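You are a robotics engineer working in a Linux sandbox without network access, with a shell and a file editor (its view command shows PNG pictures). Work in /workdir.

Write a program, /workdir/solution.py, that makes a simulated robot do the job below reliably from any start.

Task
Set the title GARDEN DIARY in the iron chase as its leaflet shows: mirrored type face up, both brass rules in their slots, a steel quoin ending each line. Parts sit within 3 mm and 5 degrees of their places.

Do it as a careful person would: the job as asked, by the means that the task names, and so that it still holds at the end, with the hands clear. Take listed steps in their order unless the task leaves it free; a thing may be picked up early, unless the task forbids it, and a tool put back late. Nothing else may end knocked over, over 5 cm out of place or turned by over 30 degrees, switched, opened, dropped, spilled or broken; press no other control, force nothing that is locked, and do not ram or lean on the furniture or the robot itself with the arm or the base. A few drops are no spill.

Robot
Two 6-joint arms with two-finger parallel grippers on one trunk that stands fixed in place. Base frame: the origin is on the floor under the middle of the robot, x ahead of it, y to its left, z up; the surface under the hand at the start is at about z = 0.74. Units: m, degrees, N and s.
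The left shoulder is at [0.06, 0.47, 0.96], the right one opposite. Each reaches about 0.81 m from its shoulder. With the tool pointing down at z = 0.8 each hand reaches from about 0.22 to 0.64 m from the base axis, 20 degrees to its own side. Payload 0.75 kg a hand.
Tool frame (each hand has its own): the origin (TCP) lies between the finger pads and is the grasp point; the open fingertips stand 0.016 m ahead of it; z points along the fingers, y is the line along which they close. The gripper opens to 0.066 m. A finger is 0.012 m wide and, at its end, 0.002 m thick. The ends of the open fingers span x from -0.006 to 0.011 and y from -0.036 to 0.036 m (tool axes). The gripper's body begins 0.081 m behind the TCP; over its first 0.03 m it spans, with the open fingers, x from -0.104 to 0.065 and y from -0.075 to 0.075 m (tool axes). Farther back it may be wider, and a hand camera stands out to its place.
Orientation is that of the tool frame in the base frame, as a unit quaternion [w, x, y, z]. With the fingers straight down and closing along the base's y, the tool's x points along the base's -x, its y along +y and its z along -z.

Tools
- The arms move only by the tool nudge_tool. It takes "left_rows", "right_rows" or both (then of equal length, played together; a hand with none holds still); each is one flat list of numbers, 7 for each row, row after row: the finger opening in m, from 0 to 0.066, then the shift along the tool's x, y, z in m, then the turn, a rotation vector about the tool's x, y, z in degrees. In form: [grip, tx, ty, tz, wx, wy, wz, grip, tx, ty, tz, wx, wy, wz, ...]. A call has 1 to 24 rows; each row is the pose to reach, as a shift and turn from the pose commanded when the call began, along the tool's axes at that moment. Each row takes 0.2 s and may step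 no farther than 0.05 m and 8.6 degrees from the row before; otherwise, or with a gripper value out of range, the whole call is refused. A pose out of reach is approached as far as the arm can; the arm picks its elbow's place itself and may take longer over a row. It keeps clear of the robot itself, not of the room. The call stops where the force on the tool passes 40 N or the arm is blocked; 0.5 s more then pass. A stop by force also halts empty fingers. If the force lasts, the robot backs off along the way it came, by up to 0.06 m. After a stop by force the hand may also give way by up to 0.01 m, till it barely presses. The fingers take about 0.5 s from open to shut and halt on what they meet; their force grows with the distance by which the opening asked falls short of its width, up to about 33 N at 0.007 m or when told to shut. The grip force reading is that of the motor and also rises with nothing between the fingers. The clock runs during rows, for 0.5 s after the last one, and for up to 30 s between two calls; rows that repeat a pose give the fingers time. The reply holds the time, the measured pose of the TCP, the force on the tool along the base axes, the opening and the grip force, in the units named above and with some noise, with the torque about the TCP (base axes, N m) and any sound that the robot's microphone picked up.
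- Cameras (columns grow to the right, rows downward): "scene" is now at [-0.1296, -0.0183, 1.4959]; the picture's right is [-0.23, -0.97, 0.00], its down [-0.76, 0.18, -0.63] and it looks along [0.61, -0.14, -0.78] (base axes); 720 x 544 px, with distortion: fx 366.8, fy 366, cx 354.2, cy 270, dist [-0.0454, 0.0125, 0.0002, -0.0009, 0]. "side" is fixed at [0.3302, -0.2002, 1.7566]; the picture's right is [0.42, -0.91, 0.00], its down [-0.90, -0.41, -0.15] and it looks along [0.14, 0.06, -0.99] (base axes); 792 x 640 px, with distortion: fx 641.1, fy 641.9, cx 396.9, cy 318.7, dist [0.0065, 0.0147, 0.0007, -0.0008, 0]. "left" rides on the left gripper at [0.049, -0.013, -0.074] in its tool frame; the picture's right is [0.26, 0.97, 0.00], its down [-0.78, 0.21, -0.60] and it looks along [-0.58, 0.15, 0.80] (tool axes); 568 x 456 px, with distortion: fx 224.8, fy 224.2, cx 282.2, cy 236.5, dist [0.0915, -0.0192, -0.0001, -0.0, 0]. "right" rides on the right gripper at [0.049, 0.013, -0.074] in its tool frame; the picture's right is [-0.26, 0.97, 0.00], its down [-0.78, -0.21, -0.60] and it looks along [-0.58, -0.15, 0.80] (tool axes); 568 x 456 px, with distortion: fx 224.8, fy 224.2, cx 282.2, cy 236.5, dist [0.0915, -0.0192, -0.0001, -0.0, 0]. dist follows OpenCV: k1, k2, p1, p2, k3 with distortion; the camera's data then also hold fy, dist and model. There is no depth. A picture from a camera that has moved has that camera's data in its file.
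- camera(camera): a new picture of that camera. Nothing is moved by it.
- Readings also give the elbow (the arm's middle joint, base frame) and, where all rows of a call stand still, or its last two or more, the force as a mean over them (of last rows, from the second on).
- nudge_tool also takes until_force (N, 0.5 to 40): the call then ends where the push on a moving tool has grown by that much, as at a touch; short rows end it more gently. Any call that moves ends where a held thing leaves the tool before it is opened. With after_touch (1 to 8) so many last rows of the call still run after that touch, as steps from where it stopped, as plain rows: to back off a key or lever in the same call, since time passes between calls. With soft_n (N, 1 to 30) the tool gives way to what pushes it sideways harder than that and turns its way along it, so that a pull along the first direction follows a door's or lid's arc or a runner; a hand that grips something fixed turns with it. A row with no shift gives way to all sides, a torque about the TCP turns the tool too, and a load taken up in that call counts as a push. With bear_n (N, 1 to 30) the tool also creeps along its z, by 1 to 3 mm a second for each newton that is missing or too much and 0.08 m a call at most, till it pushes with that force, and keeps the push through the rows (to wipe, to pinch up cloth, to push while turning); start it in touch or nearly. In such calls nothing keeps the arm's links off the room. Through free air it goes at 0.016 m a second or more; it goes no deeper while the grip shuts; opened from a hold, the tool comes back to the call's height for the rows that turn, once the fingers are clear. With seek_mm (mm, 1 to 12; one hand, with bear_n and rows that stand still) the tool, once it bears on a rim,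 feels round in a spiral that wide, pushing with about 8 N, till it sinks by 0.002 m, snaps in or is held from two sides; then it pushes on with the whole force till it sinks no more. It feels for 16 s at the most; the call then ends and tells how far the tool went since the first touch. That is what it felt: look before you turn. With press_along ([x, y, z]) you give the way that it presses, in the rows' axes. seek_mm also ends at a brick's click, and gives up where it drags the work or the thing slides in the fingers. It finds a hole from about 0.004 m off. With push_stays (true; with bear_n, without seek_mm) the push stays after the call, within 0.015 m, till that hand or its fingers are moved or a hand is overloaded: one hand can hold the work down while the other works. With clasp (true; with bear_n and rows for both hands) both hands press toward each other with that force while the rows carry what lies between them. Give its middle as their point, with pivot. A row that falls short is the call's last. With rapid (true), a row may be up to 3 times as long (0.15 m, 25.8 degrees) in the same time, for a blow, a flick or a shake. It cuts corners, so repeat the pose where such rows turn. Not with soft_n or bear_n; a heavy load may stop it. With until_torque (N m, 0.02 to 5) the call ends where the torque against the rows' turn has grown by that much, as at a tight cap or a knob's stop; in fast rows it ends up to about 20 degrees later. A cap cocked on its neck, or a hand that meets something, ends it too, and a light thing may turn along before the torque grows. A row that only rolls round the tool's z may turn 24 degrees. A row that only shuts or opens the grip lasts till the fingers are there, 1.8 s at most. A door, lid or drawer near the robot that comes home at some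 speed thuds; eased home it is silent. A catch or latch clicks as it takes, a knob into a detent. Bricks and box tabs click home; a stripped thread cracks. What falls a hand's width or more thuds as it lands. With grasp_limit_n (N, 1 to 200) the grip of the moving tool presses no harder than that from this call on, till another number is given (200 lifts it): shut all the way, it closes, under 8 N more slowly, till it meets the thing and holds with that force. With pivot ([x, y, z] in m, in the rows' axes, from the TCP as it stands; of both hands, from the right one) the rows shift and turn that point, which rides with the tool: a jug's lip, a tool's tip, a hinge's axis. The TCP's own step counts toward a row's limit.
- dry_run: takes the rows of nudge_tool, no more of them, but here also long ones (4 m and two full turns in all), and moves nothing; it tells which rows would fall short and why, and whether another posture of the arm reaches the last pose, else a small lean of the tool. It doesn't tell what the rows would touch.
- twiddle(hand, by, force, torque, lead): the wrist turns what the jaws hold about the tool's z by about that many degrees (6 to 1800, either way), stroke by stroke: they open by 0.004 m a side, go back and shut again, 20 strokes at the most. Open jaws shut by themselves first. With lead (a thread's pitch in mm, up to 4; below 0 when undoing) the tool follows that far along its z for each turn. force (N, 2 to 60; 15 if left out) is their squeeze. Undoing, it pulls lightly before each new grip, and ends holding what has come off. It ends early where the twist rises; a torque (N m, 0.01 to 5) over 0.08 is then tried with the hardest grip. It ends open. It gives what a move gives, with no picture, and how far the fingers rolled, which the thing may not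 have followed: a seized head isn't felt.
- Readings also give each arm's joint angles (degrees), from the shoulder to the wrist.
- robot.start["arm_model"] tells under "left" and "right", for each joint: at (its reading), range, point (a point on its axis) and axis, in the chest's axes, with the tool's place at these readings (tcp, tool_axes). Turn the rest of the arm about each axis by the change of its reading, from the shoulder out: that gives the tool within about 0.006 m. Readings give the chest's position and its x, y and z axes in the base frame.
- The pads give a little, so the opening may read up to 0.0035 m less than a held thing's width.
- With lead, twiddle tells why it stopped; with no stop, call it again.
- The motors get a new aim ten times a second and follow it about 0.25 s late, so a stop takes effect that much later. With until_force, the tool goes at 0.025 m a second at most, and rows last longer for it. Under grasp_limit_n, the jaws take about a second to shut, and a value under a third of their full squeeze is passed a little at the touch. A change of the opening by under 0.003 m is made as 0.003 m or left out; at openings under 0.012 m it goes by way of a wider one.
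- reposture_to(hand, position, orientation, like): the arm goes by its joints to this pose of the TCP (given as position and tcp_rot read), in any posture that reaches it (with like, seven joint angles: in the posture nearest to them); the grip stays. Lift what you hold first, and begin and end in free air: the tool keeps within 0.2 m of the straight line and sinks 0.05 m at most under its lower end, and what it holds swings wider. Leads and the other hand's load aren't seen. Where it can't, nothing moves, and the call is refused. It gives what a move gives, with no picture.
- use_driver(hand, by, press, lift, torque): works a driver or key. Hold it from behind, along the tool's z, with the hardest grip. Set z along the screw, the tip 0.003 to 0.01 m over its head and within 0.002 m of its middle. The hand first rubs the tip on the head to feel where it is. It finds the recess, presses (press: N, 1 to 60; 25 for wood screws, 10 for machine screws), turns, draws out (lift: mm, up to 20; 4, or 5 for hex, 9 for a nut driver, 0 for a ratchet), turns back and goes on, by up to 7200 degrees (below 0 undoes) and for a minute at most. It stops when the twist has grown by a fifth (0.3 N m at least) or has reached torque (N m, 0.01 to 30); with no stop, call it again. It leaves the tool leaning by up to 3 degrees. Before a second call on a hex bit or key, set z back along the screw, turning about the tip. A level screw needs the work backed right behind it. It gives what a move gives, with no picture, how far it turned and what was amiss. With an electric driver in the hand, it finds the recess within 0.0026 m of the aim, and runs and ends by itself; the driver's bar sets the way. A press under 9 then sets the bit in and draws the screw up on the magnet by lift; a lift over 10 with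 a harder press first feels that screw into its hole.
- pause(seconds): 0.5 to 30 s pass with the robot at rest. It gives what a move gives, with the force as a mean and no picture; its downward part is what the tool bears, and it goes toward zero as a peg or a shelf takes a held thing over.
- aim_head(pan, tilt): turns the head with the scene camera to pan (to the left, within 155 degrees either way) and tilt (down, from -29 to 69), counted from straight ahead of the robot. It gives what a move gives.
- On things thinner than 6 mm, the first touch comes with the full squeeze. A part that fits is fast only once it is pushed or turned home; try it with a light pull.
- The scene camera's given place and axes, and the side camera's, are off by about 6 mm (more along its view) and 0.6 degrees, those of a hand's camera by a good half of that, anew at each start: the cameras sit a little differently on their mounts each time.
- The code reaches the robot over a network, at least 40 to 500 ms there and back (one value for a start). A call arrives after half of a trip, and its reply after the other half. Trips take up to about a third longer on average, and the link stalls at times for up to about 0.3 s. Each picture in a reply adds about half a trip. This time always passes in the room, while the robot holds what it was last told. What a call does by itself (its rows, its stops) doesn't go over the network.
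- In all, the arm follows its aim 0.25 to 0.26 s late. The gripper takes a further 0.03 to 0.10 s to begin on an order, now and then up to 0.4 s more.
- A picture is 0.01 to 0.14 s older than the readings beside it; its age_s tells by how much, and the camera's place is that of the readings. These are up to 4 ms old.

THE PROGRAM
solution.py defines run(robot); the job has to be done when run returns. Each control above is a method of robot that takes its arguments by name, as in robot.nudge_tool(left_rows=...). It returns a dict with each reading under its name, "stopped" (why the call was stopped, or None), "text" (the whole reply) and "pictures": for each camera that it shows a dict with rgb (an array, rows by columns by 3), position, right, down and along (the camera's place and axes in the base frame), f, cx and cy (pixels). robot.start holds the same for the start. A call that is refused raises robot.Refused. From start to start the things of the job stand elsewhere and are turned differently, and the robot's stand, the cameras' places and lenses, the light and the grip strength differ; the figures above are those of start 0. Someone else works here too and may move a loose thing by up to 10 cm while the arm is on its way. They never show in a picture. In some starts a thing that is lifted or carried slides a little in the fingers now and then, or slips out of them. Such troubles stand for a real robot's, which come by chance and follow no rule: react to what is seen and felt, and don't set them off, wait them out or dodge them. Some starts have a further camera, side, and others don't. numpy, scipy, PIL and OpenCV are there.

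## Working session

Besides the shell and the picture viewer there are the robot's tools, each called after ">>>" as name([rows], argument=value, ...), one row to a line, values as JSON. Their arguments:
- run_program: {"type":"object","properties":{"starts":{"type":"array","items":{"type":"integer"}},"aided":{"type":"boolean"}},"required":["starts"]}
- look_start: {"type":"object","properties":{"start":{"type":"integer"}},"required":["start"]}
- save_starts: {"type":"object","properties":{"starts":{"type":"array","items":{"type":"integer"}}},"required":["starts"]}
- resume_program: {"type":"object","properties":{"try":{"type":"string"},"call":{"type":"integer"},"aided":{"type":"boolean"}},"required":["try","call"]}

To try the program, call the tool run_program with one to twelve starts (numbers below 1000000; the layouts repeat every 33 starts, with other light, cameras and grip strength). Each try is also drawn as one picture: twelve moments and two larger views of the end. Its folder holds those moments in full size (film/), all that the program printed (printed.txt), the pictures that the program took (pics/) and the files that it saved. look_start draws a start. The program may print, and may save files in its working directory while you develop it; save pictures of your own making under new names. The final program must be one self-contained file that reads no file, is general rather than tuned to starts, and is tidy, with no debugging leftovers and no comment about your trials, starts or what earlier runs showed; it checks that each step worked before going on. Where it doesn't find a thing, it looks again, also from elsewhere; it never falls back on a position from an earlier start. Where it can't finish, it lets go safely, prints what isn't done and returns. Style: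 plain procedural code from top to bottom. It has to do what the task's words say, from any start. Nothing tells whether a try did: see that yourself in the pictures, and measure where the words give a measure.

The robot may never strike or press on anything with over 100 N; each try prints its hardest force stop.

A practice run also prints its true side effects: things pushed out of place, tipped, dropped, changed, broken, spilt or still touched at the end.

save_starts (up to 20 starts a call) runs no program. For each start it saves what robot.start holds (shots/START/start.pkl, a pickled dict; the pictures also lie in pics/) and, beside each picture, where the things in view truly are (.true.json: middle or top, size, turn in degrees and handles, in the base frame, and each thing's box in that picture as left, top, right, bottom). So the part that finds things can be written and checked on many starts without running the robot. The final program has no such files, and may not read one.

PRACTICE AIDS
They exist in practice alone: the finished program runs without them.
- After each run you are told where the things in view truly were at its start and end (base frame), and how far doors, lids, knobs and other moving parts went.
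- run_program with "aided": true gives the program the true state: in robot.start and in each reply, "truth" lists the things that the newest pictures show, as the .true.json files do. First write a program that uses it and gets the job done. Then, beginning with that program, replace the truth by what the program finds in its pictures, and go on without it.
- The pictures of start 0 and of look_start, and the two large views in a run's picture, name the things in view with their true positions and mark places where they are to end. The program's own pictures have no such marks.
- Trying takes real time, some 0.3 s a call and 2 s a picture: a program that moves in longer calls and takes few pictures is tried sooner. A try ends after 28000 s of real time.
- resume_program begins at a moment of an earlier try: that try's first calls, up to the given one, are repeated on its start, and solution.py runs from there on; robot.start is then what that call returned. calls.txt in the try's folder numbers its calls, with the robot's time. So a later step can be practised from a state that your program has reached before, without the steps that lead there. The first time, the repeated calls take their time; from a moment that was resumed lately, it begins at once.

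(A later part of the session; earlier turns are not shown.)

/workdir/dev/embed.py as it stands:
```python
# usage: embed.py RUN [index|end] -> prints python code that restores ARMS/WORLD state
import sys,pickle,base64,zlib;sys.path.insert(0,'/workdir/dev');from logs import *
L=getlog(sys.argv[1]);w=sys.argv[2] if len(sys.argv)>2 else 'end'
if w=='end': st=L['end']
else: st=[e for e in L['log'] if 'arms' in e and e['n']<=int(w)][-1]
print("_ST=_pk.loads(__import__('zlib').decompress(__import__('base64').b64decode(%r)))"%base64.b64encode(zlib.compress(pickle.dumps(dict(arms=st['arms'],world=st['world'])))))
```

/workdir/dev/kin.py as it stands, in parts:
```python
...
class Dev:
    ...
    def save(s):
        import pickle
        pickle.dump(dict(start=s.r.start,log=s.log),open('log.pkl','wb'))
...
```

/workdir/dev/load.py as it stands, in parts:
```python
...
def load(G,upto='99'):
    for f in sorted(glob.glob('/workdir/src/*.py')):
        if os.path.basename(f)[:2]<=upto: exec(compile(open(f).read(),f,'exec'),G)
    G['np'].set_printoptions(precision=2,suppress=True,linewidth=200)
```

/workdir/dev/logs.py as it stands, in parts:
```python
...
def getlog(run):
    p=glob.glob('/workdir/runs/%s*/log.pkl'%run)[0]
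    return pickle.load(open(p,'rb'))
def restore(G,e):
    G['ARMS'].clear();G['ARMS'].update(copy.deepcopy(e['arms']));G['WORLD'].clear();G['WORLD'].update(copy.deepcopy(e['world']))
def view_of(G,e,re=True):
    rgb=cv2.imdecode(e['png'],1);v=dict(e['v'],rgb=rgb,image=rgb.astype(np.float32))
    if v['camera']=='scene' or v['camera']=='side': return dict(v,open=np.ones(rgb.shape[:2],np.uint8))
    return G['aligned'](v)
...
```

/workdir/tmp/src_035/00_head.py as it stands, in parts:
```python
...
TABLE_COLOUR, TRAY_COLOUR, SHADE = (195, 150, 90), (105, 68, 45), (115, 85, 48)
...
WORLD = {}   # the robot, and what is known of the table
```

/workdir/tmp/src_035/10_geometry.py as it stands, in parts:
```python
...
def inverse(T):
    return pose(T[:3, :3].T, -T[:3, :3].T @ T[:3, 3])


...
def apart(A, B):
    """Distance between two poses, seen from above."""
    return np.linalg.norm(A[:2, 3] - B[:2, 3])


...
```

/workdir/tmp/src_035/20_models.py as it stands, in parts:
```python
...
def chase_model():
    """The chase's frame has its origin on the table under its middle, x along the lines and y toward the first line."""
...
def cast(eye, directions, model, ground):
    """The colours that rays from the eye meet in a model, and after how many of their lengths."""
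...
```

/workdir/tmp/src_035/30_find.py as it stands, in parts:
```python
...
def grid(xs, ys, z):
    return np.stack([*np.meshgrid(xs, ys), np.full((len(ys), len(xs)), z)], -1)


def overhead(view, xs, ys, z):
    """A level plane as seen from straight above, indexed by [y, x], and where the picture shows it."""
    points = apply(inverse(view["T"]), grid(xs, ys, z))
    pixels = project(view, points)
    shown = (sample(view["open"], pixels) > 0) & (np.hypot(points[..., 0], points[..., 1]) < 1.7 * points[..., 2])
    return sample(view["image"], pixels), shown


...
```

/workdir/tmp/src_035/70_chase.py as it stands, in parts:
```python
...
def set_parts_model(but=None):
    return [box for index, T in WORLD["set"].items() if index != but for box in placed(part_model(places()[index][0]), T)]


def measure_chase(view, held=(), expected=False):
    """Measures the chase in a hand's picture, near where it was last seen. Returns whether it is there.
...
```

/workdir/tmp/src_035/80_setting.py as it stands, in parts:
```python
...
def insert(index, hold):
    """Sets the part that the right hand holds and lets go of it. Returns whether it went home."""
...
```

```bash
cd /workdir && cat src/65_righting.py src/70_chase.py src/80_setting.py src/90_run.py
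```

```text
# ---------------------------------------------------------------- righting a part that has slipped out of the fingers and tumbled

def ribbed_side(hand, hold):
    """Along which side of its y a held fallen rule has its ribs, as 1 or -1; a fine line, dark or bright, runs beside them."""
    face = grid(np.sign(hold[0, 3]) * np.arange(0.028, 0.068, 0.001), np.linspace(-0.01125, 0.01125, 91), SIZE["fallen rule"][2])
    here, lead = tool_pose(hand), 0
    for roll in (0, 20, -20):
        move(hand, shift(z=0.04) @ here @ spin("x", roll))
        view = look(hand)
        pixels = project(view, apply(inverse(hold @ ARMS[hand]["mount"]), face))
        light = cv2.blur(brightness(sample(view["image"], pixels)), (13, 1))
        middle, beside = light[4:-4], np.array([light[:-8], light[8:]])
        lines = np.maximum(beside.min(0) - middle, middle - beside.max(0))
        lead += lines[-12:].max(0).mean() - lines[:12].max(0).mean()
    return 1 if lead > 0 else -1


def meeting(grips):
    """The pose of a rule in the air at which both hands hold it most easily in these grips, each from its own side, or None."""
    choices = []
    for x, y, yaw, roll in itertools.product((0.36, 0.41, 0.46), (-0.05, 0, 0.05), range(-180, 180, 20), (45, -45)):
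        T = flat(x, y, TABLE + 0.13, yaw) @ spin("x", roll)
        right, left = (T @ grips[hand] for hand in HANDS)
        if max(right[2, 2], left[2, 2]) < 0 and right[1, 2] - left[1, 2] > 0.7 and all(
                reachable(hand, T @ grips[hand] @ shift(z=back), 2) for hand in HANDS for back in (0, -0.05)):
            wrists = np.degrees([posture(hand, T @ grips[hand])[4:] for hand in HANDS])
            choices.append((min(*wrists[:, 0], *190 - np.abs(wrists[:, 1])) - abs(wrap(yaw, 180)) / 2, T))
    return max(choices, key=lambda choice: choice[0])[1] if choices else None


def hand_over(giver, hold):
    """Passes a rule that one hand holds by its top and foot to the other, which takes it by its sides.

    Returns the hand that had it last and its grip, which is None if the rule has slipped out."""
    taker = HANDS[1 - HANDS.index(giver)]
    move(giver, lifted(tool_pose(giver)), stride=0.02)
    hold = shift(z=SIZE["rule"][2] / 2) @ spin("x", 90 * ribbed_side(giver, hold)) @ shift(z=-SIZE["rule"][1] / 2) @ hold
    taking = spin("z", 180 * (hold[0, 3] < 0)) @ shift(-0.016, 0, -0.004) @ grip("rule", 0, 20)
    T = meeting({giver: hold, taker: taking})
    if T is None:
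        raise Trouble("a fallen rule could not be stood up")
    for _ in range(3):
        if not (holds(giver, "rule", hold) and travel(giver, T @ hold)):
            continue
        WORLD["working"] = taker
        rule = tool_pose(giver) @ inverse(hold)
        waiting = rule @ taking @ shift(z=-0.05)
        if travel(taker, waiting, 0.034) and holds(giver, "rule", hold) and move(taker, rule @ taking, stride=0.008, dwell=1):
            truly = centred(inverse(rule) @ tool_pose(taker), taking)
            if shut_on(taker, "rule", taking):
                move(giver, opening=0.04)
                move(giver, tool_pose(giver) @ shift(z=-0.05), stride=0.015)
                WORLD["working"] = giver
                return taker, truly
        move(taker, opening=0.034)
        move(taker, waiting, stride=0.015)
    if holds(giver, "rule", hold):
        raise Trouble("a fallen rule could not be stood up")
    return giver, None


def ridged(hold):
    """Whether the quoin in the right hand has its ridged face up; the ridges' edges are 2 mm apart."""
    across = np.arange(-0.012, 0.012, 0.0002)
    face, window = grid(np.arange(-0.006, 0.006, 0.0004), across, SIZE["quoin"][2]), np.hanning(len(across))
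    here = shift(z=0.01) @ lifted(tool_pose("right"))
    for lean in (0, 15, -15):
        if not (move("right", here, here @ spin("y", lean)) and holds("right", "quoin", hold)):
            break
        view = look("right")
        light = brightness(sample(view["image"], project(view, apply(inverse(hold @ ARMS["right"]["mount"]), face)))).mean(1)
        if 2 * abs(np.average((light - light.mean()) * np.exp(2j * np.pi * across / 0.002), weights=window)) > 0.005:
            return True
    return False


def roll_over(kind, hold):
    """Turns the block in the right hand onto its next face: takes it anew leant one way and lets go of it leant the other."""
    leant = grip(kind, 0, 44)
    part = put_down("right", kind, hold, [leant])
    if part is None or not travel("right", shift(z=HOVER) @ part["T"] @ leant, SIZE[kind][1] + 0.018):
        return
    if take("right", part, part["T"] @ leant, leant) is not None:
        put_down("right", kind, shift(z=GRIP_HEIGHT - apply(leant, PINCH)[2]) @ grip(kind, 0, -31))
# ---------------------------------------------------------------- the chase

@functools.cache
def places(spread=True):
    """The parts in the leaflet's order, as (kind, pose in the chase). A line is spread evenly, or pushed up to its start."""
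    parts = [("rule", shift(0, side * np.mean(SLOT), BED)) for side in (1, -1)]
    for line, y in zip(LINES, np.array([1, -1]) * np.mean(CHANNEL)):
        widths = np.array([WIDTHS[kind] for kind in line])
        gap = spread * (2 * INNER[0] - widths.sum()) / (len(line) + 1)
        parts += [(kind, shift(x, y, BED)) for kind, x in zip(line, INNER[0] - np.cumsum(widths + gap) + widths / 2)]
    return sorted(parts, key=lambda part: {"rule": 1, "quoin": 2}.get(part[0], 0))


def set_parts_model(but=None):
    return [box for index, T in WORLD["set"].items() if index != but for box in placed(part_model(places()[index][0]), T)]


def measure_chase(view, held=(), expected=False):
    """Measures the chase in a hand's picture, near where it was last seen. Returns whether it is there.

    Its long edges agree also after a shift along them, so a share of the edges across it has to agree too.
    Less has to agree where it is expected, because it has only just been seen or touched."""
    last = WORLD["chase"]
    guess = flat(*last[:3, 3], yaw_of(last))
    fit = fit_model(view, inverse(view["T"]) @ guess, chase_model(), (0.006, 0.006, 0.002, 0.008, 0.008, 0.06), (10, 5, 2),
                    set_parts_model() + placed(held, inverse(guess)), spacing=0.003)
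    ends = np.abs(fit["directions"][:, 1]) > 0.9
    least_share, least_count, least_ends = (0.33, 35, 0.15) if expected else (0.42, 55, 0.36)
    if fit["share"] < least_share or fit["count"] < least_count or (ends.sum() >= 10 and share_of(fit, ends) < least_ends):
        return False
    WORLD["chase"] = view["T"] @ fit["T"]
    return True


def find_chase(held=()):
    """Looks for the chase with the right hand's camera, from farther off each time; held is a model in the tool's frame."""
    for distance, aside in ((0.22, 0), (0.27, 40), (0.3, -40), (0.34, 80), (0.34, -80)):
        last = WORLD["chase"]
        T = viewpoint("right", last[:3, 3], from_shoulder("right", last[:3, 3])[1] + aside, 0, distance)
        if T is None or not travel("right", T):
            continue
        view = look("right")
        xs, ys = (np.arange(-0.26, 0.26, 0.005) + middle for middle in last[:2, 3])
        matches = scan(view, "chase", xs, ys, TABLE + FRAME, 0.25)[:5]
        guesses = [flat(x, y, TABLE, yaw_of(last) + wrap(yaw - yaw_of(last), 180)) for _, _, x, y, yaw in matches]
        for guess in [last, *guesses, last @ shift(0.012), last @ shift(-0.012)]:
            WORLD["chase"] = guess
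            if all(measure_chase(view, placed(held, tool_pose("right"))) for _ in range(2)):
                return
        WORLD["chase"] = last
    raise Trouble("the chase was not found")


def workable(chase, spare):
    """Whether the right hand reaches every place of the chase at this pose."""
    return all(reachable("right", chase @ places()[i][1] @ grip(places()[i][0]), spare) for i in (0, 6, 13, 14, 15, 16))


def working_place():
    """The nearest pose to which the chase slides freely and where it is well in the right hand's reach, or None."""
    chase = WORLD["chase"]
    things = footprints() + [(tray, np.array(TRAY) / 2) for tray in WORLD["trays"].values()]
    rim, choices = apply(chase, outline(OUTER, 0.012)), []
    for x in np.arange(0.33, 0.52, 0.01):
        for y in np.arange(-0.26, -0.04, 0.01):
            way = np.array([x, y, chase[2, 3]]) - chase[:3, 3]
            swept = np.vstack([rim + share * way for share in np.linspace(0.15, 1, 8)])
            room = min(swept[:, 0].min() - TABLE_EDGE, *(clearance(swept, *thing) for thing in things))
            reach = from_shoulder("right", (x, y))[0]
            choices.append((np.linalg.norm(way) + 2 * max(reach - 0.47, 0) + 8 * max(0.012 - room, 0), *way))
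    moved = (shift(*way) @ chase for _, *way in sorted(choices))
    return next((T for T in moved if workable(T, 3)), None)


def handles(way):
    """Reachable poses for pinching the chase's rim and drawing it that way, as (pose of the tool, opening)."""
    chase, ahead = WORLD["chase"], way / np.linalg.norm(way)
    rims = [(flat((INNER[0] + OUTER[0]) / 2, side * np.mean(CHANNEL), BED, 90), OUTER[0] - INNER[0]) for side in (-1, 1)]
    rims += [(flat(x, (CHANNEL[1] + OUTER[1]) / 2, BED), OUTER[1] - CHANNEL[1]) for x in np.arange(-0.06, 0.061, 0.015)]
    things = footprints() + [(chase @ T, np.array(SIZE[places()[index][0]]) / 2) for index, T in WORLD["set"].items()]
    choices = []
    for rim, width in [(chase @ spin("z", half) @ rim, width) for half in (0, 180) for rim, width in rims]:
        lever = rim[:3, 3] - chase[:3, 3]
        askew = abs(np.cross(lever, ahead)[2]) + max(0, -lever @ ahead) + 0.06 * abs(rim[:3, 0] @ ahead)
        choices += [(askew + 0.003 * lean, *rim[:3, 3], yaw_of(rim), width + 0.016, lean) for lean in (0, 8, 16, 24, 32)]
    for _, x, y, z, along, opening, lean in sorted(choices):
        bearing = from_shoulder("right", (x, y))[1]
        for yaw in sorted(along + np.array([0, 180]), key=lambda yaw: abs(wrap(yaw - bearing))):
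            T = flat(x, y, z, bearing) @ spin("y", -lean) @ spin("z", yaw - bearing) @ DOWN @ shift(*-PINCH)
            if all(reachable("right", U, 1) for U in (T, lifted(T), shift(*way) @ T)) and hand_room(T, opening, things) > 0.002:
                yield T, opening


def drag(T, way, opening):
    """Pinches the chase's rim at the pose T and slides the chase that way, the fingertips resting on its bed."""
    lead = np.array([0, 0, -0.006])
    if not move("right", shift(*lead) @ T, stride=0.005) or off_by("right", T) > 0.008:
        return
    move("right", opening=0)
    T = tool_pose("right")
    for share in [*np.linspace(0, 1, int(np.linalg.norm(way) / 0.025) + 2)[1:], 1]:
        wanted = shift(*share * way) @ T
        if ARMS["right"]["gap"] < 0.008 or not move("right", shift(*lead) @ wanted, stride=0.008, dwell=1):
            break
        lead = np.clip(lead + 0.8 * (wanted - tool_pose("right"))[:3, 3], (-0.04, -0.04, -0.01), (0.04, 0.04, -0.005))
    here = tool_pose("right")
    WORLD["chase"] = shift(*(here - T)[:2, 3]) @ WORLD["chase"]
    move("right", here)
    move("right", opening=opening - 0.006)


def draw_chase_near():
    """Slides the chase, which has just been measured, over the table till the right hand reaches all of it."""
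    for _ in range(7):
        goal = None if workable(WORLD["chase"], 2) else working_place()
        way = None if goal is None else goal[:3, 3] - WORLD["chase"][:3, 3]
        handle = None if goal is None else next(handles(way), None)
        if handle is None:
            break
        from_chase, opening = inverse(WORLD["chase"]) @ handle[0], handle[1]
        if travel("right", shift(z=0.035) @ handle[0], opening) and measure_chase(look("right"), expected=True):
            drag(WORLD["chase"] @ from_chase, way, opening)
        find_chase()
    if not workable(WORLD["chase"], 0):
        raise Trouble("the chase could not be drawn into reach")
# ---------------------------------------------------------------- setting a part in the chase

def measure_held(view, kind, hold):
    """The grip as the right hand's picture shows it; a part may have slid in the fingers.

    A rule shows too little of itself from there. It is pressed level in its slot instead."""
    if kind == "rule":
        return hold
    seen = inverse(hold @ ARMS["right"]["mount"])
    near, far = (fit_model(view, seen, part_model(kind), leeway, reaches, ground=FURNITURE[0], spacing=0.001) for leeway, reaches in (
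        ((0.001, 0.0003, 0.001, 0.004, 0.015, 0.004), (5, 3, 2)), ((0.005, 0.0003, 0.005, 0.004, 0.15, 0.004), (16, 10, 5, 2))))
    fit = far if far["share"] > near["share"] + 0.08 else near
    return centred(inverse(ARMS["right"]["mount"] @ fit["T"]), hold) if fit["share"] > 0.45 and fit["count"] > 30 else hold


def shoulder_side(seat):
    return np.sign(apply(inverse(seat), ARMS["right"]["points"][0])[1])


def way_in(index):
    """Poses of a part on its way into its place: tilted, one edge dips in and finds the wall, then the part finds its end.

    A step gives that edge's distance from the end and from the wall, its height over the strips (mm), roll and pitch.
    Where a distance is negative the arm gives way, so each step also works a few millimetres off."""
    kind, place = places(spread=False)[index]
    if kind == "rule":
        steps = ((10, 3.5, 4, 10, 4), (10, 3.5, -4, 10, 4), (10, -5, -5, 10, 4), (10, -4, -9, 4, 4), (-10, -3, -9, 4, 4),
                 (-10, -3, -10, 4, 0), (-10, 0, -14, 0, 0), (11, 0, -14, 0, 0), (-9, 0, -14, 0, 0), (1, 0, -12, 0, 0))
    elif kind == "quoin":
        steps = ((8, 3.5, 4, 7, 0), (-3, 3.5, 4, 7, 0), (-3, 3.5, -5, 7, 0), (-3, -4, -6, 7, 0), (-2, -3, -8, 3, 0),
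                 (0, 0, -8, 0, 0), (6, 0, -8, 0, 0), (4, 0, -13, 0, 0))
    else:
        steps = ((8, 3.5, 4, 7, 0), (8, 3.5, -5, 7, 0), (8, -4, -6, 7, 0), (7, -3, -8, 3, 0), (6, 0, -8, 0, 0),
                 (-2.5, 0, -8, 0, 0), (-1.5, 0, -13, 0, 0))
    seat = WORLD["chase"] @ place
    side = shoulder_side(seat)
    corner = np.array(SIZE[kind]) * (0.5, 0.5 * side, 0)
    return [seat @ shift(*corner + (-end / 1000, -side * wall / 1000, STRIP - BED + height / 1000))
            @ spin("x", -side * roll) @ spin("y", pitch) @ shift(*-corner) for end, wall, height, roll, pitch in steps]


def let_go(kind):
    here = tool_pose("right")
    move("right", here, opening=SIZE[kind][1] + 0.009)
    move("right", shift(z=0.04) @ here, stride=0.01)


def insert(index, hold):
    """Sets the part that the right hand holds and lets go of it. Returns whether it went home."""
    kind, place = places()[index]
    just_found = False
    for _ in range(6):
        above = shift(z=0.018) @ way_in(index)[0] @ shift(x=-0.025 * (kind == "rule")) @ hold
        if not (travel("right", above) and holds("right", kind, hold)):
            return False
        view = look("right")
        hold = measure_held(view, kind, hold)
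        held = placed(part_model(kind), inverse(hold))
        just_found = not (measure_chase(view, placed(held, tool_pose("right")), just_found) or just_found)
        if just_found:
            find_chase(held)
        if not workable(WORLD["chase"], -2):
            return False
        first, *rest = (T @ hold for T in way_in(index))
        if just_found or not (settle("right", first, 0.0015) and holds("right", kind, hold)):
            continue
        move("right", *rest, stride=0.002, dwell=1)
        along, _, height = (inverse(WORLD["chase"] @ place) @ tool_pose("right") @ inverse(hold))[:3, 3]
        if height < 0.002 and abs(along) < 0.0055 and holds("right", kind, hold):
            let_go(kind)
            return True
    return False


def measure_seat(view, index):
    """A set part's pose in the chase, from a picture in which the chase is measured, or None if it is not seen there."""
    kind, stood = places()[index][0], WORLD["set"][index]
    leeway = (0.002, 0.0004, 0.004, 0.005, 0.06, 0.003) if kind == "rule" else (0.003, 0.002, 0.002, 0.03, 0.03, 0.05)
    fit = fit_model(view, inverse(view["T"]) @ WORLD["chase"] @ stood, part_model(kind), leeway,
                    (8, 4, 2), placed(chase_model() + set_parts_model(index), inverse(stood)), spacing=0.001)
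    return inverse(WORLD["chase"]) @ view["T"] @ fit["T"] if fit["share"] > 0.45 and fit["count"] > 30 else None


def seated(index, T):
    kind, place = places()[index]
    corners = np.array(SIZE[kind]) * [[x, y, 1] for x in (-0.5, 0.5) for y in (-0.5, 0.5)]
    off = apply(T, corners) - apply(place, corners)
    return bool((np.abs(off[:, :2]) < (0.005, 0.0025)).all() and off[:, 2].max() < 0.004 and np.ptp(off[:, 2]) < 0.006)


def check_seat(index):
    """Looks at a set part, from other sides if need be, and notes where it stands. Returns whether it is seated.

    A rule is looked at aslant, so that its height shows."""
    kind, place = places()[index]
    side = shoulder_side(WORLD["chase"] @ place)
    slants = [spin("x", roll * side) @ shift(-back, 0, 0.08) for roll, back in ((-22, 0.03), (22, 0.03), (-12, 0.01), (12, 0.01))]
    stations = (WORLD["chase"] @ place @ T @ grip(kind) for T in [shift(z=0.04)] * (kind != "rule") + slants)
    for T in itertools.islice((T for T in stations if reachable("right", T, -1)), 3):
        if off_by("right", T) > 0.01:
            travel("right", T, OPEN)
        view = look("right")
        seen = measure_seat(view, index) if measure_chase(view, expected=True) else None
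        if seen is not None:
            along = min(seen[0, 3], places(spread=False)[index][1][0, 3])
            WORLD["set"][index] = shift(along, *place[1:3, 3]) if seated(index, seen) else seen
            if seated(index, seen):
                return True
    return False


def grip_again(index):
    """Shuts the right hand on a part that stands in the chase. Returns the grip, or None if the hand stays empty."""
    kind, stood = places()[index][0], WORLD["set"][index]
    from_chase = shift(*stood[:2, 3], max(stood[2, 3], BED)) @ grip(kind)
    for _ in range(3):
        if not travel("right", shift(z=HOVER) @ WORLD["chase"] @ from_chase, SIZE[kind][1] + 0.011):
            continue
        if not measure_chase(look("right"), expected=True):
            find_chase()
        elif settle("right", WORLD["chase"] @ from_chase, 0.002):
            hold = centred(inverse(WORLD["chase"] @ stood) @ tool_pose("right"), grip(kind))
            if shut_on("right", kind, hold):
                return hold
            let_go(kind)
    return None
# ---------------------------------------------------------------- the job

def unset(kind):
    """How many parts of a kind are still to be set."""
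    return sum(other == kind and index not in WORLD["set"] for index, (other, _) in enumerate(places()))


def next_grasp(kind):
    """A grasp of a part of this kind or, where none has room round it, of a part that stands in the way."""
    parts = known(kind)
    grasp = easiest_grasp(parts)
    if grasp is not None or not parts:
        return grasp
    near = [other for other in WORLD["loose"] if other["kind"] != kind and apart(other["T"], parts[0]["T"]) < 0.15]
    for other in sorted(near, key=lambda other: apart(other["T"], parts[0]["T"])):
        grasp = easiest_grasp(parts, [other]) and easiest_grasp([other])
        if grasp is not None:
            return grasp
    return None


def fetch(kind):
    """Brings a part of this kind into the right hand, in the plain grip. Returns that grip."""
    for attempt in range(24):
        search(kind, 1, WORLD["chase"][:3, 3])
        grasp = next_grasp(kind)
        if grasp is None and (attempt > 3 or not known(kind)):
            raise Trouble(f"no {kind} was found within reach")
        if grasp is None:
            doubtful = known(kind)[0]
            forget(doubtful)
            search(kind, unset(kind), doubtful["T"][:3, 3], 0.25)
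            continue
        hand, taken = grasp["hand"], grasp["part"]["kind"]
        hold = pick(grasp)
        if hold is not None and taken == "fallen rule":
            (hand, hold), taken = hand_over(hand, hold), "rule"
        elif hold is not None and grasp["plain"] and family(taken) == kind:
            if taken not in TUMBLED and (kind != "quoin" or ridged(hold)):
                return hold
            roll_over(taken, hold)
            hold = None
        if hold is not None:
            put_down(hand, taken, hold)
        search(family(taken), unset(family(taken)), tool_pose(hand)[:3, 3], 0.25)
    raise Trouble(f"no {kind} could be taken")


def set_part(index, hold=None):
    """Sets one part, which may be in the hand already, and checks it; if it is not seated it is taken out and set anew."""
    kind = places()[index][0]
    for attempt in range(5):
        hold = fetch(kind) if hold is None else hold
        if insert(index, hold):
            WORLD["set"][index] = places(spread=kind == "quoin")[index][1]
            if check_seat(index) or attempt >= 3:
                return
            hold = grip_again(index)
            del WORLD["set"][index]
        elif holds("right", kind, hold):
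            put_down("right", kind, hold)
            hold = None
            find_chase()
            draw_chase_near()
        else:
            hold = None
            search(kind, unset(kind), tool_pose("right")[:3, 3], 0.25)
    raise Trouble(f"the {kind} did not go in")


def mend(index):
    """Slides and presses a set type to its place; a rule or a quoin is taken out and set anew."""
    (kind, place), hold = places()[index], grip_again(index)
    if kind in GLYPHS and hold is not None:
        move("right", WORLD["chase"] @ place @ shift(-0.0015, 0, -0.001) @ hold, stride=0.001, dwell=1)
        let_go(kind)
        WORLD["set"][index] = place
    else:
        del WORLD["set"][index]
        set_part(index, hold)


def go_over_work():
    """Looks at all set parts once more and mends those that are off. Returns those that are still not seen seated.

    Setting has pushed the lines up to their starts, so their last types may have to be slid back."""
    off = [index for index, (kind, place) in enumerate(places())
           if not check_seat(index) or (kind in GLYPHS and WORLD["set"][index][0, 3] - place[0, 3] > 0.002)]
    for index in reversed(off):
        mend(index)
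    return [index for index in off if not check_seat(index)]


def prepare():
    """Finds the things, calibrates the arms and brings the chase into reach."""
    for hand in HANDS:
        park(hand)
    look_over_table()
    left_views, right_views = survey("left"), survey("right")
    match_arms(left_views)
    find_chase()
    for view in left_views + right_views:
        note_parts_in(aligned(view))
    draw_chase_near()


def clear_hands():
    """Puts down what a hand still holds, on a free spot or else right under it, and takes both hands away."""
    for hand, arm in ARMS.items():
        if arm["opening"] == 0 and arm["load"] and holds(hand, *arm["load"]):
            kind, hold = arm["load"]
            try:
                put_down(hand, kind, hold)
            except Trouble:
                move(hand, upright(tool_pose(hand) @ inverse(hold)) @ hold, stride=0.008)
        if arm["opening"] == 0:
            move(hand, opening=arm["gap"] + 0.01)
    for hand in HANDS:
        park(hand)


def run(robot):
    WORLD.update(robot=robot, working=None, trays={}, loose=[], set={})
    for hand in HANDS:
        set_up_arm(robot.start, hand)
    try:
        prepare()
        for index in range(len(places())):
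            set_part(index)
        undone = go_over_work()
    except (Trouble, robot.Refused) as trouble:
        print(f"Stopped before the last check: {trouble}")
        undone = [index for index in range(len(places())) if index not in WORLD["set"]]
    clear_hands()
    if undone:
        print("Not set, or not seen seated:", ", ".join(f"{places()[index][0]} (part {index + 1})" for index in undone))
    else:
        print("All parts are set.")
```

```bash
cd /workdir && cat tmp/st.py dev/tail.py dev/stress.py dev/mkexp.sh; cat dev/endv.py; ls runs | tail -40
```

```text
import sys;sys.path.insert(0,'/workdir/dev');from load import *;load(globals());from logs import *
US,VS=np.arange(-0.12,0.1201,0.001),np.arange(-0.105,0.1051,0.001)
def strangeness(view,z=0.03):
    local=dict(view,T=inverse(WORLD['chase'])@view['T'])
    colours,shown=overhead(local,US,VS,z)
    eye=local['T'][:3,3]
    expected=cast(eye,grid(US,VS,z).reshape(-1,3)-eye,chase_model()+set_parts_model(),TABLE_COLOUR)[0].reshape(colours.shape)
    light=np.log(colours+20);model=np.zeros_like(light)
    for c in np.unique(expected[shown],axis=0):
        same=(expected==c).all(-1);model[same]=np.median(light[same&shown],axis=0)
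    d=light-cv2.GaussianBlur(model,(0,0),0.8)
    return colours,np.exp(model)-20,d,shown
if __name__=='__main__':
    L=getlog(sys.argv[1])['log'];a,b=int(sys.argv[2]),int(sys.argv[3]);rows=[]
    for e in L:
        if e['k']=='view' and a<=e['n']<=b and e['v']['camera']=='right':
            restore(globals(),e);v=view_of(globals(),e)
            if apart(v['T'],WORLD['chase'])>0.2 or not measure_chase(v,expected=True): continue
            c,m,d,sh=strangeness(v)
            if sh.mean()<0.62: continue
            br=np.abs(d.mean(2));ch=np.linalg.norm(d-d.mean(2,keepdims=True),axis=2)
            g=lambda x,k:np.repeat(np.clip(x*k,0,255)[...,None],3,2)*sh[...,None]
            rows.append(np.vstack([c[...,::-1]*sh[...,None],m[...,::-1],g(br,300),g(ch,900)]));print(e['n'],'%.2f'%sh.mean(),(inverse(WORLD['chase'])@v['T'])[:3,3]*1000)
            if len(rows)==7: break
    cv2.imwrite('tmp/a.png',np.hstack(rows))


# ---- dev logging (not part of the final program)
import pickle as _pk, time as _tm, traceback as _tb, builtins as _bi, copy as _cp
np.set_printoptions(precision=2, suppress=True, linewidth=200)
LOG = []
def _state():
    return dict(arms=_cp.deepcopy(ARMS), world=_cp.deepcopy({k: v for k, v in WORLD.items() if k != 'robot'}))
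class _Rec:
    def __init__(s, r): s.r = r; s.start = r.start; s.Refused = r.Refused; s.n = globals().get('_N0', 0)
    def __getattr__(s, k):
        def f(**kw):
            t = _tm.time(); rep = getattr(s.r, k)(**kw); s.n += 1
            LOG.append(dict(k='call', n=s.n, name=k, kw=kw, dt=_tm.time() - t, text=rep.get('text', '')[-1500:], r={a: b for a, b in rep.items() if a not in ('pictures', 'text')}))
            if rep.get('stopped'): print('STOPPED', s.n, rep['stopped'][:110])
            return rep
        return f
_look, _move = look, move
def look(camera):
    v = _look(camera)
    LOG.append(dict(k='view', n=WORLD['robot'].n, v={a: b for a, b in v.items() if a not in ('image', 'open', 'rgb')}, png=cv2.imencode('.png', v['rgb'])[1], **_state()))
    return v
def move(hand, *t, **kw):
    q0 = ARMS[hand]['q'].copy(); ok = _move(hand, *t, **kw); a = ARMS[hand]
    LOG.append(dict(k='move', n=WORLD['robot'].n, h=hand, q0=q0, q=a['q'].copy(), qa=backward(a, a['aim'], a['q']), goal=posture(hand, t[-1]) if t else q0, T=tool_pose(hand), targets=t, kw=kw, gap=a['gap'], ok=ok))
    return ok
def _slim(x):
    if isinstance(x, dict): return 'view' if 'rgb' in x else {k: _slim(v) for k, v in x.items()}
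    if isinstance(x, (list, tuple)): return [_slim(v) for v in x]
    return x
def _spy(name, state=False):
    fn = globals()[name]
    def f(*a, **kw):
        LOG.append(dict(k='in', name=name, n=WORLD['robot'].n, a=_slim(a), **(_state() if state else {})))
        r = fn(*a, **kw)
        LOG.append(dict(k='out', name=name, n=WORLD['robot'].n, a=_slim(a), r=_slim(r), chase=WORLD.get('chase'), cpu=_tm.process_time()))
        return r
    globals()[name] = f
for _n in 'pick put_down insert fetch survey draw_chase_near search set_part go_over_work mend hand_over roll_over'.split():
    if _n in globals(): _spy(_n, True)
for _n in 'measure_held measure_chase settle calibrate find_chase check_seat measure_seat grip_again ribbed_side ridged'.split():
    if _n in globals(): _spy(_n)
_fit = fit_model
def fit_model(view, guess, model, *a, **kw):
    r = _fit(view, guess, model, *a, **kw)
    LOG.append(dict(k='fit', n=WORLD['robot'].n, what='chase' if len(model) > 5 else model[-1]['relief'] or '%.0fx%.0f' % tuple(model[0]['half'][:2] * 2000), guess=guess, T=r['T'], share=r['share'], count=r['count']))
    return r
def _wrap(fn):
    def run(robot):
        t0 = _tm.time(); c0 = _tm.process_time(); rec = _Rec(robot)
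        try: fn(rec)
        except Exception: print(_tb.format_exc()[-900:])
        finally:
            print('calls', rec.n, 'pics', sum(e['k'] == 'view' for e in LOG), 'real', round(_tm.time() - t0), 'cpu', round(_tm.process_time() - c0))
            _pk.dump(dict(log=LOG, end=_state()), open('log.pkl', 'wb'))
    return run
# ---- dev: lets go of parts in mid-carry, to exercise the recovery
import random as _rd
_ST = dict(armed=None, n=0, p=globals().get('_P', 0.35), most=globals().get('_MOST', 6), rng=None)
_pick0, _send0 = pick, send
def pick(grasp):
    hold = _pick0(grasp)
    if _ST['rng'] is None: _ST['rng'] = _rd.Random(int(ARMS['right']['zero'][0] * 1e6) + globals().get('_SEED', 0))
    _ST['armed'] = None
    k = grasp['part']['kind']; p = 0.55 if k in ('rule', 'quoin') else 0.1 if k in GLYPHS else 0
    if hold is not None and _ST.setdefault(k, 0) < 2 and _ST['rng'].random() < p:
        _ST['armed'] = _ST['rng'].choice([3, 3, 4, 4, 5, 7, 10]); _ST[k] += 1
    return hold
def send(hand, aims):
    arm = ARMS[hand]
    if _ST['armed'] is None or arm['opening'] != 0: 
        return _send0(hand, aims)
    k, _ST['armed'] = _ST['armed'], None
    if k + 2 >= len(aims): return _send0(hand, aims)
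    if not _send0(hand, aims[:k]): return False
    _ST['n'] += 1
    T = tool_pose(hand); c = inverse(WORLD['chase']) @ T
    print('DROP', WORLD['robot'].n, arm['load'][0], hand, (T[:3, 3] * 1000).round(), 'in chase', (c[:2, 3] * 1000).round())
    arm['opening'] = arm['gap'] + 0.008
    _send0(hand, aims[k:k + 2])
    arm['opening'] = 0
    _send0(hand, [arm['aim']])
    return False
#!/bin/bash
# mkexp.sh RUN CALL BODY [extra line] : dev build that resumes with the logged state
cd /workdir; (python dev/embed.py $1 $2; echo "_N0=$2"; echo "$4"; cat $3) > tmp/exp.py; ./build.sh dev tmp/exp.py
# endv.py RUN... : rectified chase from the last slant views (rules 13, 14) of each run
import sys;sys.path.insert(0,'/workdir/dev');from load import *;load(globals(),'99');from logs import *
ims=[]
for r in sorted(x for a in sys.argv[1:] for x in glob.glob('/workdir/runs/%s*'%a)):
    r=os.path.basename(r);L=getlog(r)['log'];last={};v=None
    for e in L:
        if e['k']=='view': v=e
        if e['k']=='out' and e['name']=='measure_seat': last[e['a'][1]]=(v,e['chase'])
    for i in (13,14):
        if i not in last: ims.append(np.zeros((300,375,3),np.uint8));continue
        e,C=last[i];im=cv2.imdecode(e['png'],1)[:,:,::-1]
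        P=project(e['v'],apply(inverse(e['v']['T'])@C,outline(OUTER)+[0,0,0.02]));x0,y0=np.clip(P.min(0)-8,0,None).astype(int);x1,y1=(P.max(0)+8).astype(int)
        c=im[y0:y1,x0:x1];f=min(375/c.shape[1],300/c.shape[0]);c=cv2.resize(c,None,fx=f,fy=f,interpolation=cv2.INTER_CUBIC)[:300,:375]
        o=np.zeros((300,375,3),np.uint8);o[:c.shape[0],:c.shape[1]]=c;cv2.putText(o,'%s r%d'%(r[9:],i),(5,20),0,.6,(0,255,0),2);ims.append(o)
while len(ims)%4: ims.append(ims[0]*0)
cv2.imwrite('/workdir/tmp/a.png',np.vstack([np.hstack(ims[k:k+4]) for k in range(0,len(ims),4)]))
025_start190
026_start177
027_start177
028_start182
029_start182
030_start200
030_start201
030_start203
030_start204
030_start205
030_start206
030_start207
030_start208
030_start209
030_start218
030_start220
030_start226
032_start203
033_start244
033_start245
033_start246
033_start247
034_start250
034_start252
034_start254
034_start255
034_start257
034_start258
035_start260
035_start261
035_start262
035_start263
035_start264
035_start265
035_start266
035_start267
035_start279
035_start280
035_start288
035_start291
```

```bash
cd /workdir && export OPENBLAS_NUM_THREADS=1 && python dev/endv.py 035 && echo ok; cat dev/load.py dev/logs.py
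```

```text
ok
import glob,pickle,os,sys,time
def load(G,upto='99'):
    for f in sorted(glob.glob('/workdir/src/*.py')):
        if os.path.basename(f)[:2]<=upto: exec(compile(open(f).read(),f,'exec'),G)
    G['np'].set_printoptions(precision=2,suppress=True,linewidth=200)
import pickle,cv2,numpy as np,copy,json,glob
def getlog(run):
    p=glob.glob('/workdir/runs/%s*/log.pkl'%run)[0]
    return pickle.load(open(p,'rb'))
def restore(G,e):
    G['ARMS'].clear();G['ARMS'].update(copy.deepcopy(e['arms']));G['WORLD'].clear();G['WORLD'].update(copy.deepcopy(e['world']))
def view_of(G,e,re=True):
    rgb=cv2.imdecode(e['png'],1);v=dict(e['v'],rgb=rgb,image=rgb.astype(np.float32))
    if v['camera']=='scene' or v['camera']=='side': return dict(v,open=np.ones(rgb.shape[:2],np.uint8))
    return G['aligned'](v)
def truth(s):
    out={}
    for f in glob.glob('/workdir/shots/%d/pics/*.true.json'%(s%33)):
        for t in json.load(open(f))['things']: out[json.dumps(t.get('name'))+str(t.get('centre'))]=t
    return list(out.values())
```

View /workdir/tmp/a.png

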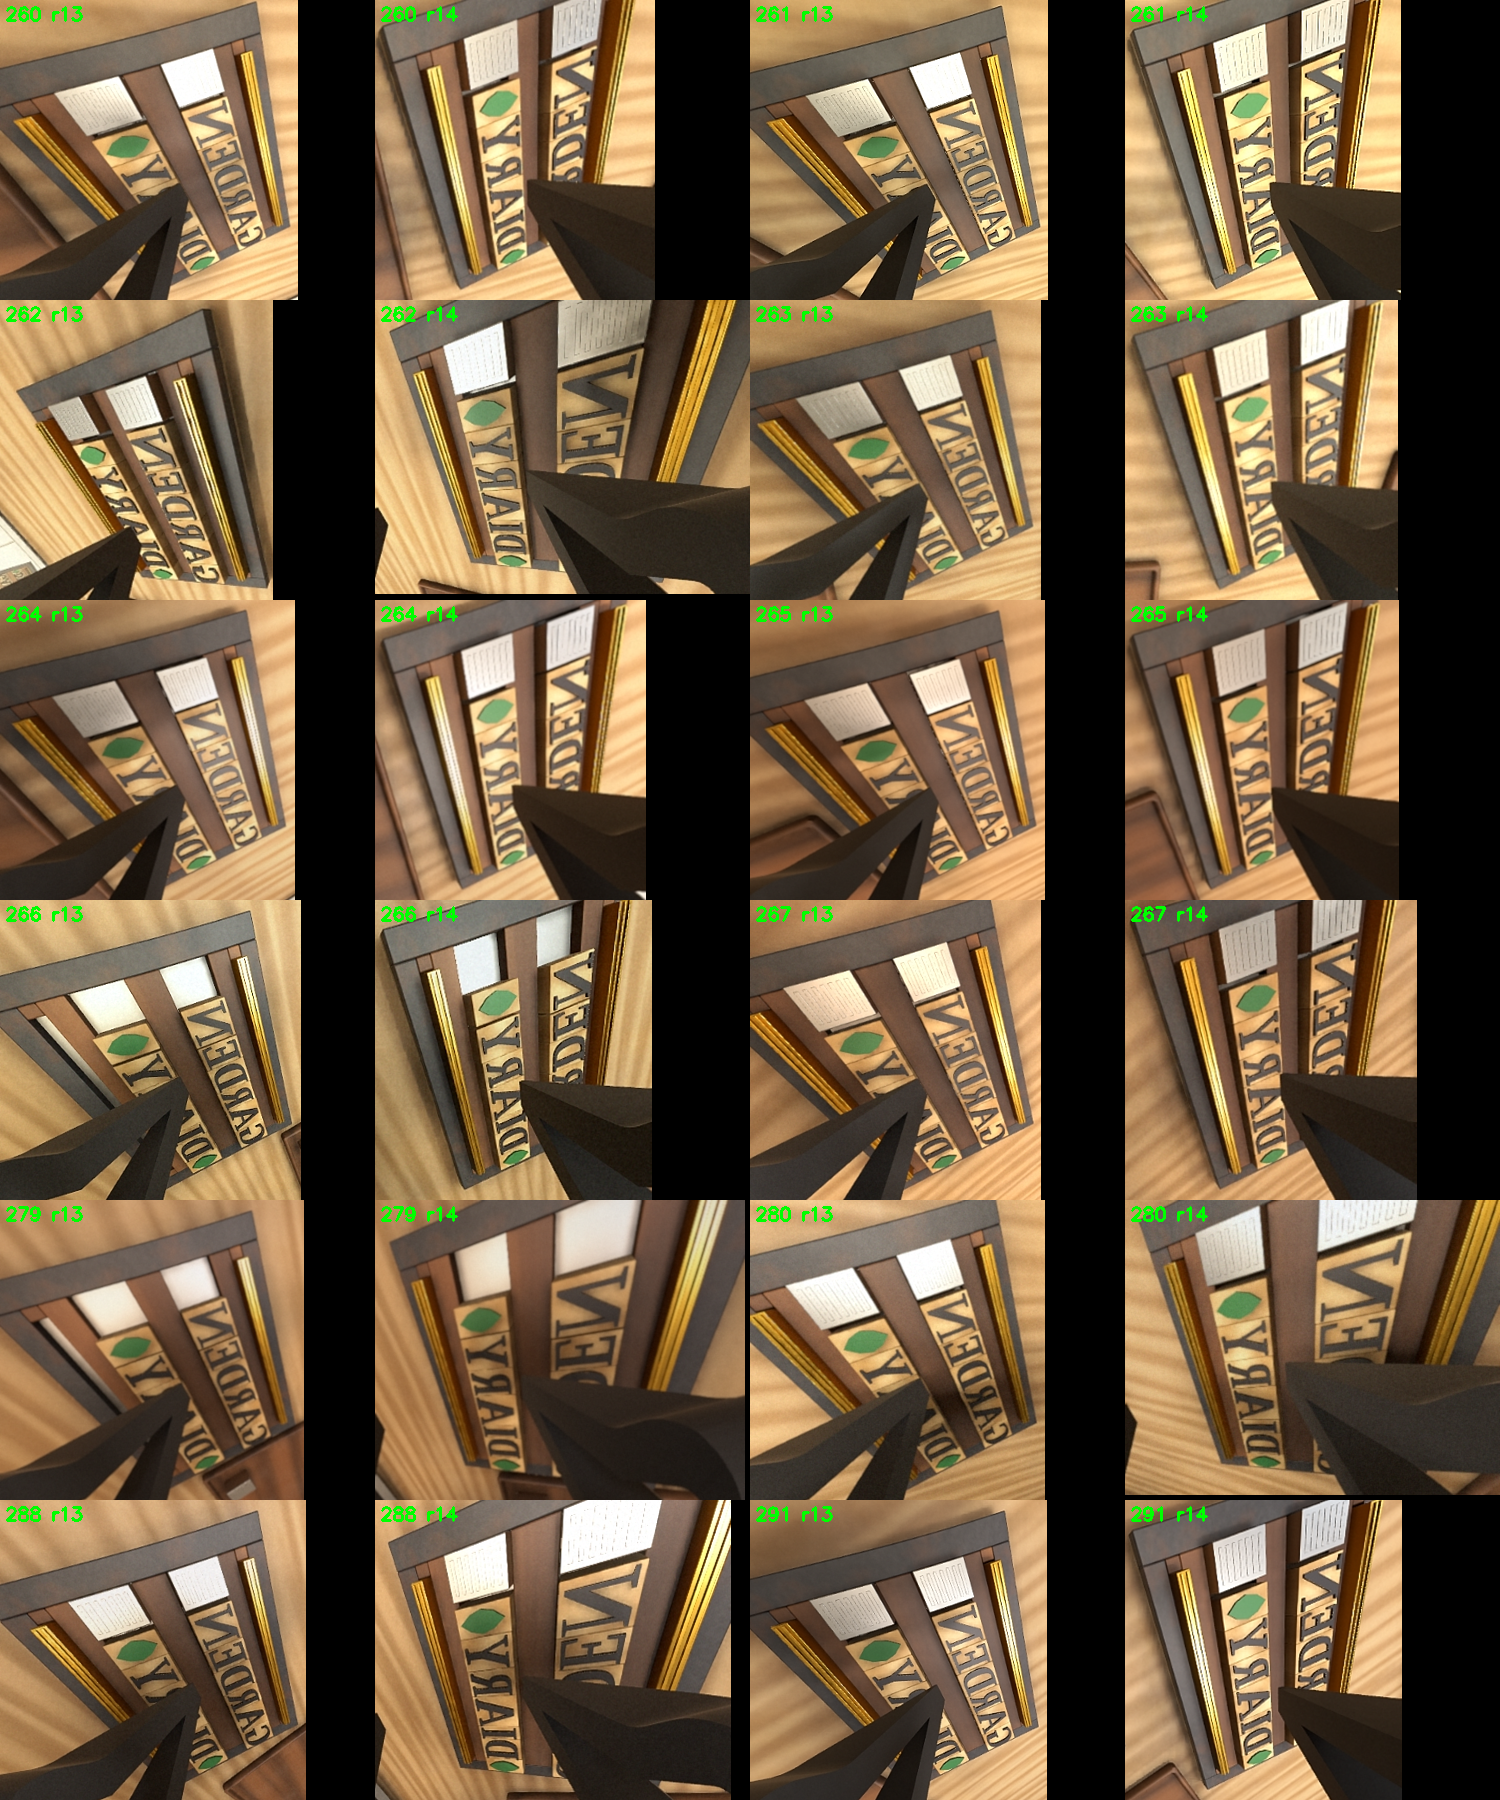

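```bash
cd /workdir && export OPENBLAS_NUM_THREADS=1 && cat > tmp/sg.py <<'E'
import sys;sys.path.insert(0,'/workdir/dev');from load import *;load(globals());from logs import *
for r in sorted(glob.glob('runs/03[05]*')+glob.glob('runs/024*')):
    r=os.path.basename(r)
    try: L=getlog(r)['log']
    except Exception: continue
    C=[e for e in L if e['k']=='call']
    for i,e in enumerate(C):
        if e['r'].get('stopped') and 'left the' in e['r']['stopped']+'':
            h='left' if 'left_rows' in e['kw'] else 'right'
            print(r,e['n'],h,[round(c['r'].get(h+'_finger_gap',-1)*1000,1) for c in C[i-1:i+2]],np.array(e['r'][h+'_position'])*1000)
E
python tmp/sg.py; cat dev/embed.py; cat tmp/drop_body.py
```

```text
024_start166 401 right [31.7, 0.0, 65.9] [ 458.8 -320.9  822.4]
024_start168 48 right [37.5, 13.6, 13.6] [ 489.2 -179.6  770. ]
030_start207 60 left [30.8, 0.0, 66.0] [268.1   9.9 797.6]
030_start207 343 right [7.5, 0.0, 66.0] [ 456.9 -369.1  823.2]
035_start265 354 right [7.5, 0.0, 66.1] [ 336.7 -398.2  823.1]
035_start266 459 left [21.2, 0.0, 66.0] [381.4  12.5 830.1]
035_start267 47 right [37.4, 0.0, 0.0] [ 472.3 -174.5  773.9]
035_start279 394 right [31.3, 0.0, 65.7] [ 406.2 -330.5  830.1]
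035_start279 405 right [-1000, 0.0, 65.7] [ 459.5 -147.6  825.1]
035_start279 540 right [31.3, 0.0, 66.0] [291.  -60.1 832.2]
035_start288 372 left [7.5, 0.0, 65.7] [492.6 194.8 824.3]
035_start291 355 left [7.6, 0.0, 65.8] [506.9 194.5 824.4]
# usage: embed.py RUN [index|end] -> prints python code that restores ARMS/WORLD state
import sys,pickle,base64,zlib;sys.path.insert(0,'/workdir/dev');from logs import *
L=getlog(sys.argv[1]);w=sys.argv[2] if len(sys.argv)>2 else 'end'
if w=='end': st=L['end']
else: st=[e for e in L['log'] if 'arms' in e and e['n']<=int(w)][-1]
print("_ST=_pk.loads(__import__('zlib').decompress(__import__('base64').b64decode(%r)))"%base64.b64encode(zlib.compress(pickle.dumps(dict(arms=st['arms'],world=st['world'])))))
def run(robot):
    ARMS.update(_ST['arms']); WORLD.update(_ST['world']); WORLD.update(robot=robot)
    rng = np.random.default_rng(1)
    for n, kind in enumerate(['I', 'leaf', 'N', 'A', 'R', 'D', 'leaf'] * 3):
        parts = [p for p in known(kind) if p['T'][1, 3] < -0.1]
        grasp = easiest_grasp(parts) if parts else None
        if grasp is None or grasp['hand'] != 'right': continue
        hold = pick(grasp)
        if hold is None: continue
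        spot = free_spot('right', kind, hold, [grip(kind)], [shift(0.3, y) for y in np.arange(-0.14, 0.2, 0.03)] + [p['T'] @ shift(*d) for p in WORLD['loose'] for d in ((0.02, 0), (-0.02, 0), (0, 0.02), (0, -0.02))] + _LOST)
        if spot is None: spot = free_spot('right', kind, hold, [grip(kind)], _LOST)
        a = rng.uniform(0, 2 * np.pi); speed = 0.035 * (n % 3 != 2); d = np.array([np.cos(a) * 0.5, np.sin(a), 0]); d *= speed / np.linalg.norm(d)
        travel('right', lifted(shift(*-2.5 * d) @ spot @ hold))
        arm = ARMS['right']; R = arm['aim'][:3, :3]
        rows = [[0.0 if i < 3 else 0.04, *(R.T @ (d * (i + 1))), 0, 0, 0] for i in range(5)]
        reply = robot.nudge_tool(right_rows=np.ravel(rows).tolist()); take_readings(reply)
        arm['aim'] = shift(*5 * d) @ arm['aim']; arm['opening'] = 0.04
        before = len(known(kind))
        T = viewpoint('right', spot[:3, 3] + [0, 0, 0.02], from_shoulder('right', spot[:3, 3])[1])
        travel('right', T, OPEN); note_parts_in(look('right'))
        ok = len(known(kind)) > before
        if not ok: _LOST.append(spot); _LOST.append(shift(*d) @ spot)
        print(kind, 'speed', speed, 'upright' if ok else 'NOT FOUND', robot.n, spot[:2, 3])
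    park('right')
_LOST = []
```

```bash
cd /workdir && export OPENBLAS_NUM_THREADS=1 && cat > tmp/st.py <<'E'
import sys;sys.path.insert(0,'/workdir/dev');from load import *;load(globals());from logs import *
US,VS=np.arange(-0.11,0.1101,0.001),np.arange(-0.094,0.0941,0.001)
def strangeness(view,z=0.027):
    local=dict(view,T=inverse(WORLD['chase'])@view['T'])
    colours,shown=overhead(local,US,VS,z)
    eye=local['T'][:3,3]
    expected=cast(eye,grid(US,VS,z).reshape(-1,3)-eye,chase_model()+set_parts_model(),TABLE_COLOUR)[0].reshape(colours.shape)
    light=np.log(colours+20);model=np.zeros_like(light)
    for c in np.unique(expected[shown],axis=0):
        same=(expected==c).all(-1);model[same]=np.median(light[same&shown],axis=0)
    d=cv2.GaussianBlur((light-model)*shown[...,None],(0,0),2.0)
    return colours,np.exp(model)-20,d,shown
if __name__=='__main__':
    L=getlog(sys.argv[1])['log'];a,b=int(sys.argv[2]),int(sys.argv[3]);rows=[];S=[]
    for e in L:
        if e['k']=='view' and a<=e['n']<=b and e['v']['camera']=='right':
            restore(globals(),e);v=view_of(globals(),e)
            if apart(v['T'],WORLD['chase'])>0.2 or not measure_chase(v,expected=True): continue
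            c,m,d,sh=strangeness(v)
            if sh.mean()<0.62: continue
            br=np.abs(d.mean(2));ch=np.linalg.norm(d-d.mean(2,keepdims=True),axis=2)
            s=np.hypot(br,3*ch);S.append(np.where(sh,s,np.nan))
            g=lambda x,k:np.repeat(np.clip(x*k,0,255)[...,None],3,2)*sh[...,None]
            rows.append(np.vstack([c[...,::-1]*sh[...,None],g(s,250)]));print(e['n'],'%.2f'%sh.mean(),(inverse(WORLD['chase'])@v['T'])[:3,3]*1000)
            if len(rows)==5: break
    g=lambda x:np.repeat(np.clip(np.nan_to_num(x)*250,0,255)[...,None],3,2)
    rows.append(np.vstack([g(np.nanmin(S,0)),g(np.nanmedian(S,0))]))
    np.save(sys.argv[4],np.hstack(rows))
E
python tmp/st.py 035_start279 406 540 tmp/s1.npy 2>/dev/null; python tmp/st.py 034_start258 490 700 tmp/s2.npy 2>/dev/null; python -c "
import numpy as np,cv2
a,b=np.load('tmp/s1.npy'),np.load('tmp/s2.npy');w=max(a.shape[1],b.shape[1]);p=lambda x:np.pad(x,((0,0),(0,w-x.shape[1]),(0,0)))
cv2.imwrite('tmp/a.png',np.vstack([p(a),p(b)]))"
```

```text
413 0.80 [-48.1   11.81 224.  ]
417 0.88 [-11.4  -73.05 222.39]
433 0.70 [   3.73 -186.3   222.33]
456 0.65 [133.58  75.36 220.27]
462 0.87 [142.8  -45.68 222.66]
492 0.64 [  8.81 -27.31 214.21]
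494 0.82 [ 24.92 -31.72 221.12]
501 0.83 [-75.09   7.67 222.09]
505 0.69 [ -45.81 -137.27  220.27]
511 0.65 [-190.23  -14.71  220.4 ][ WARN:0@0.021] global loadsave.cpp:1063 imwrite_ Unsupported depth image for selected encoder is fallbacked to CV_8U.
```

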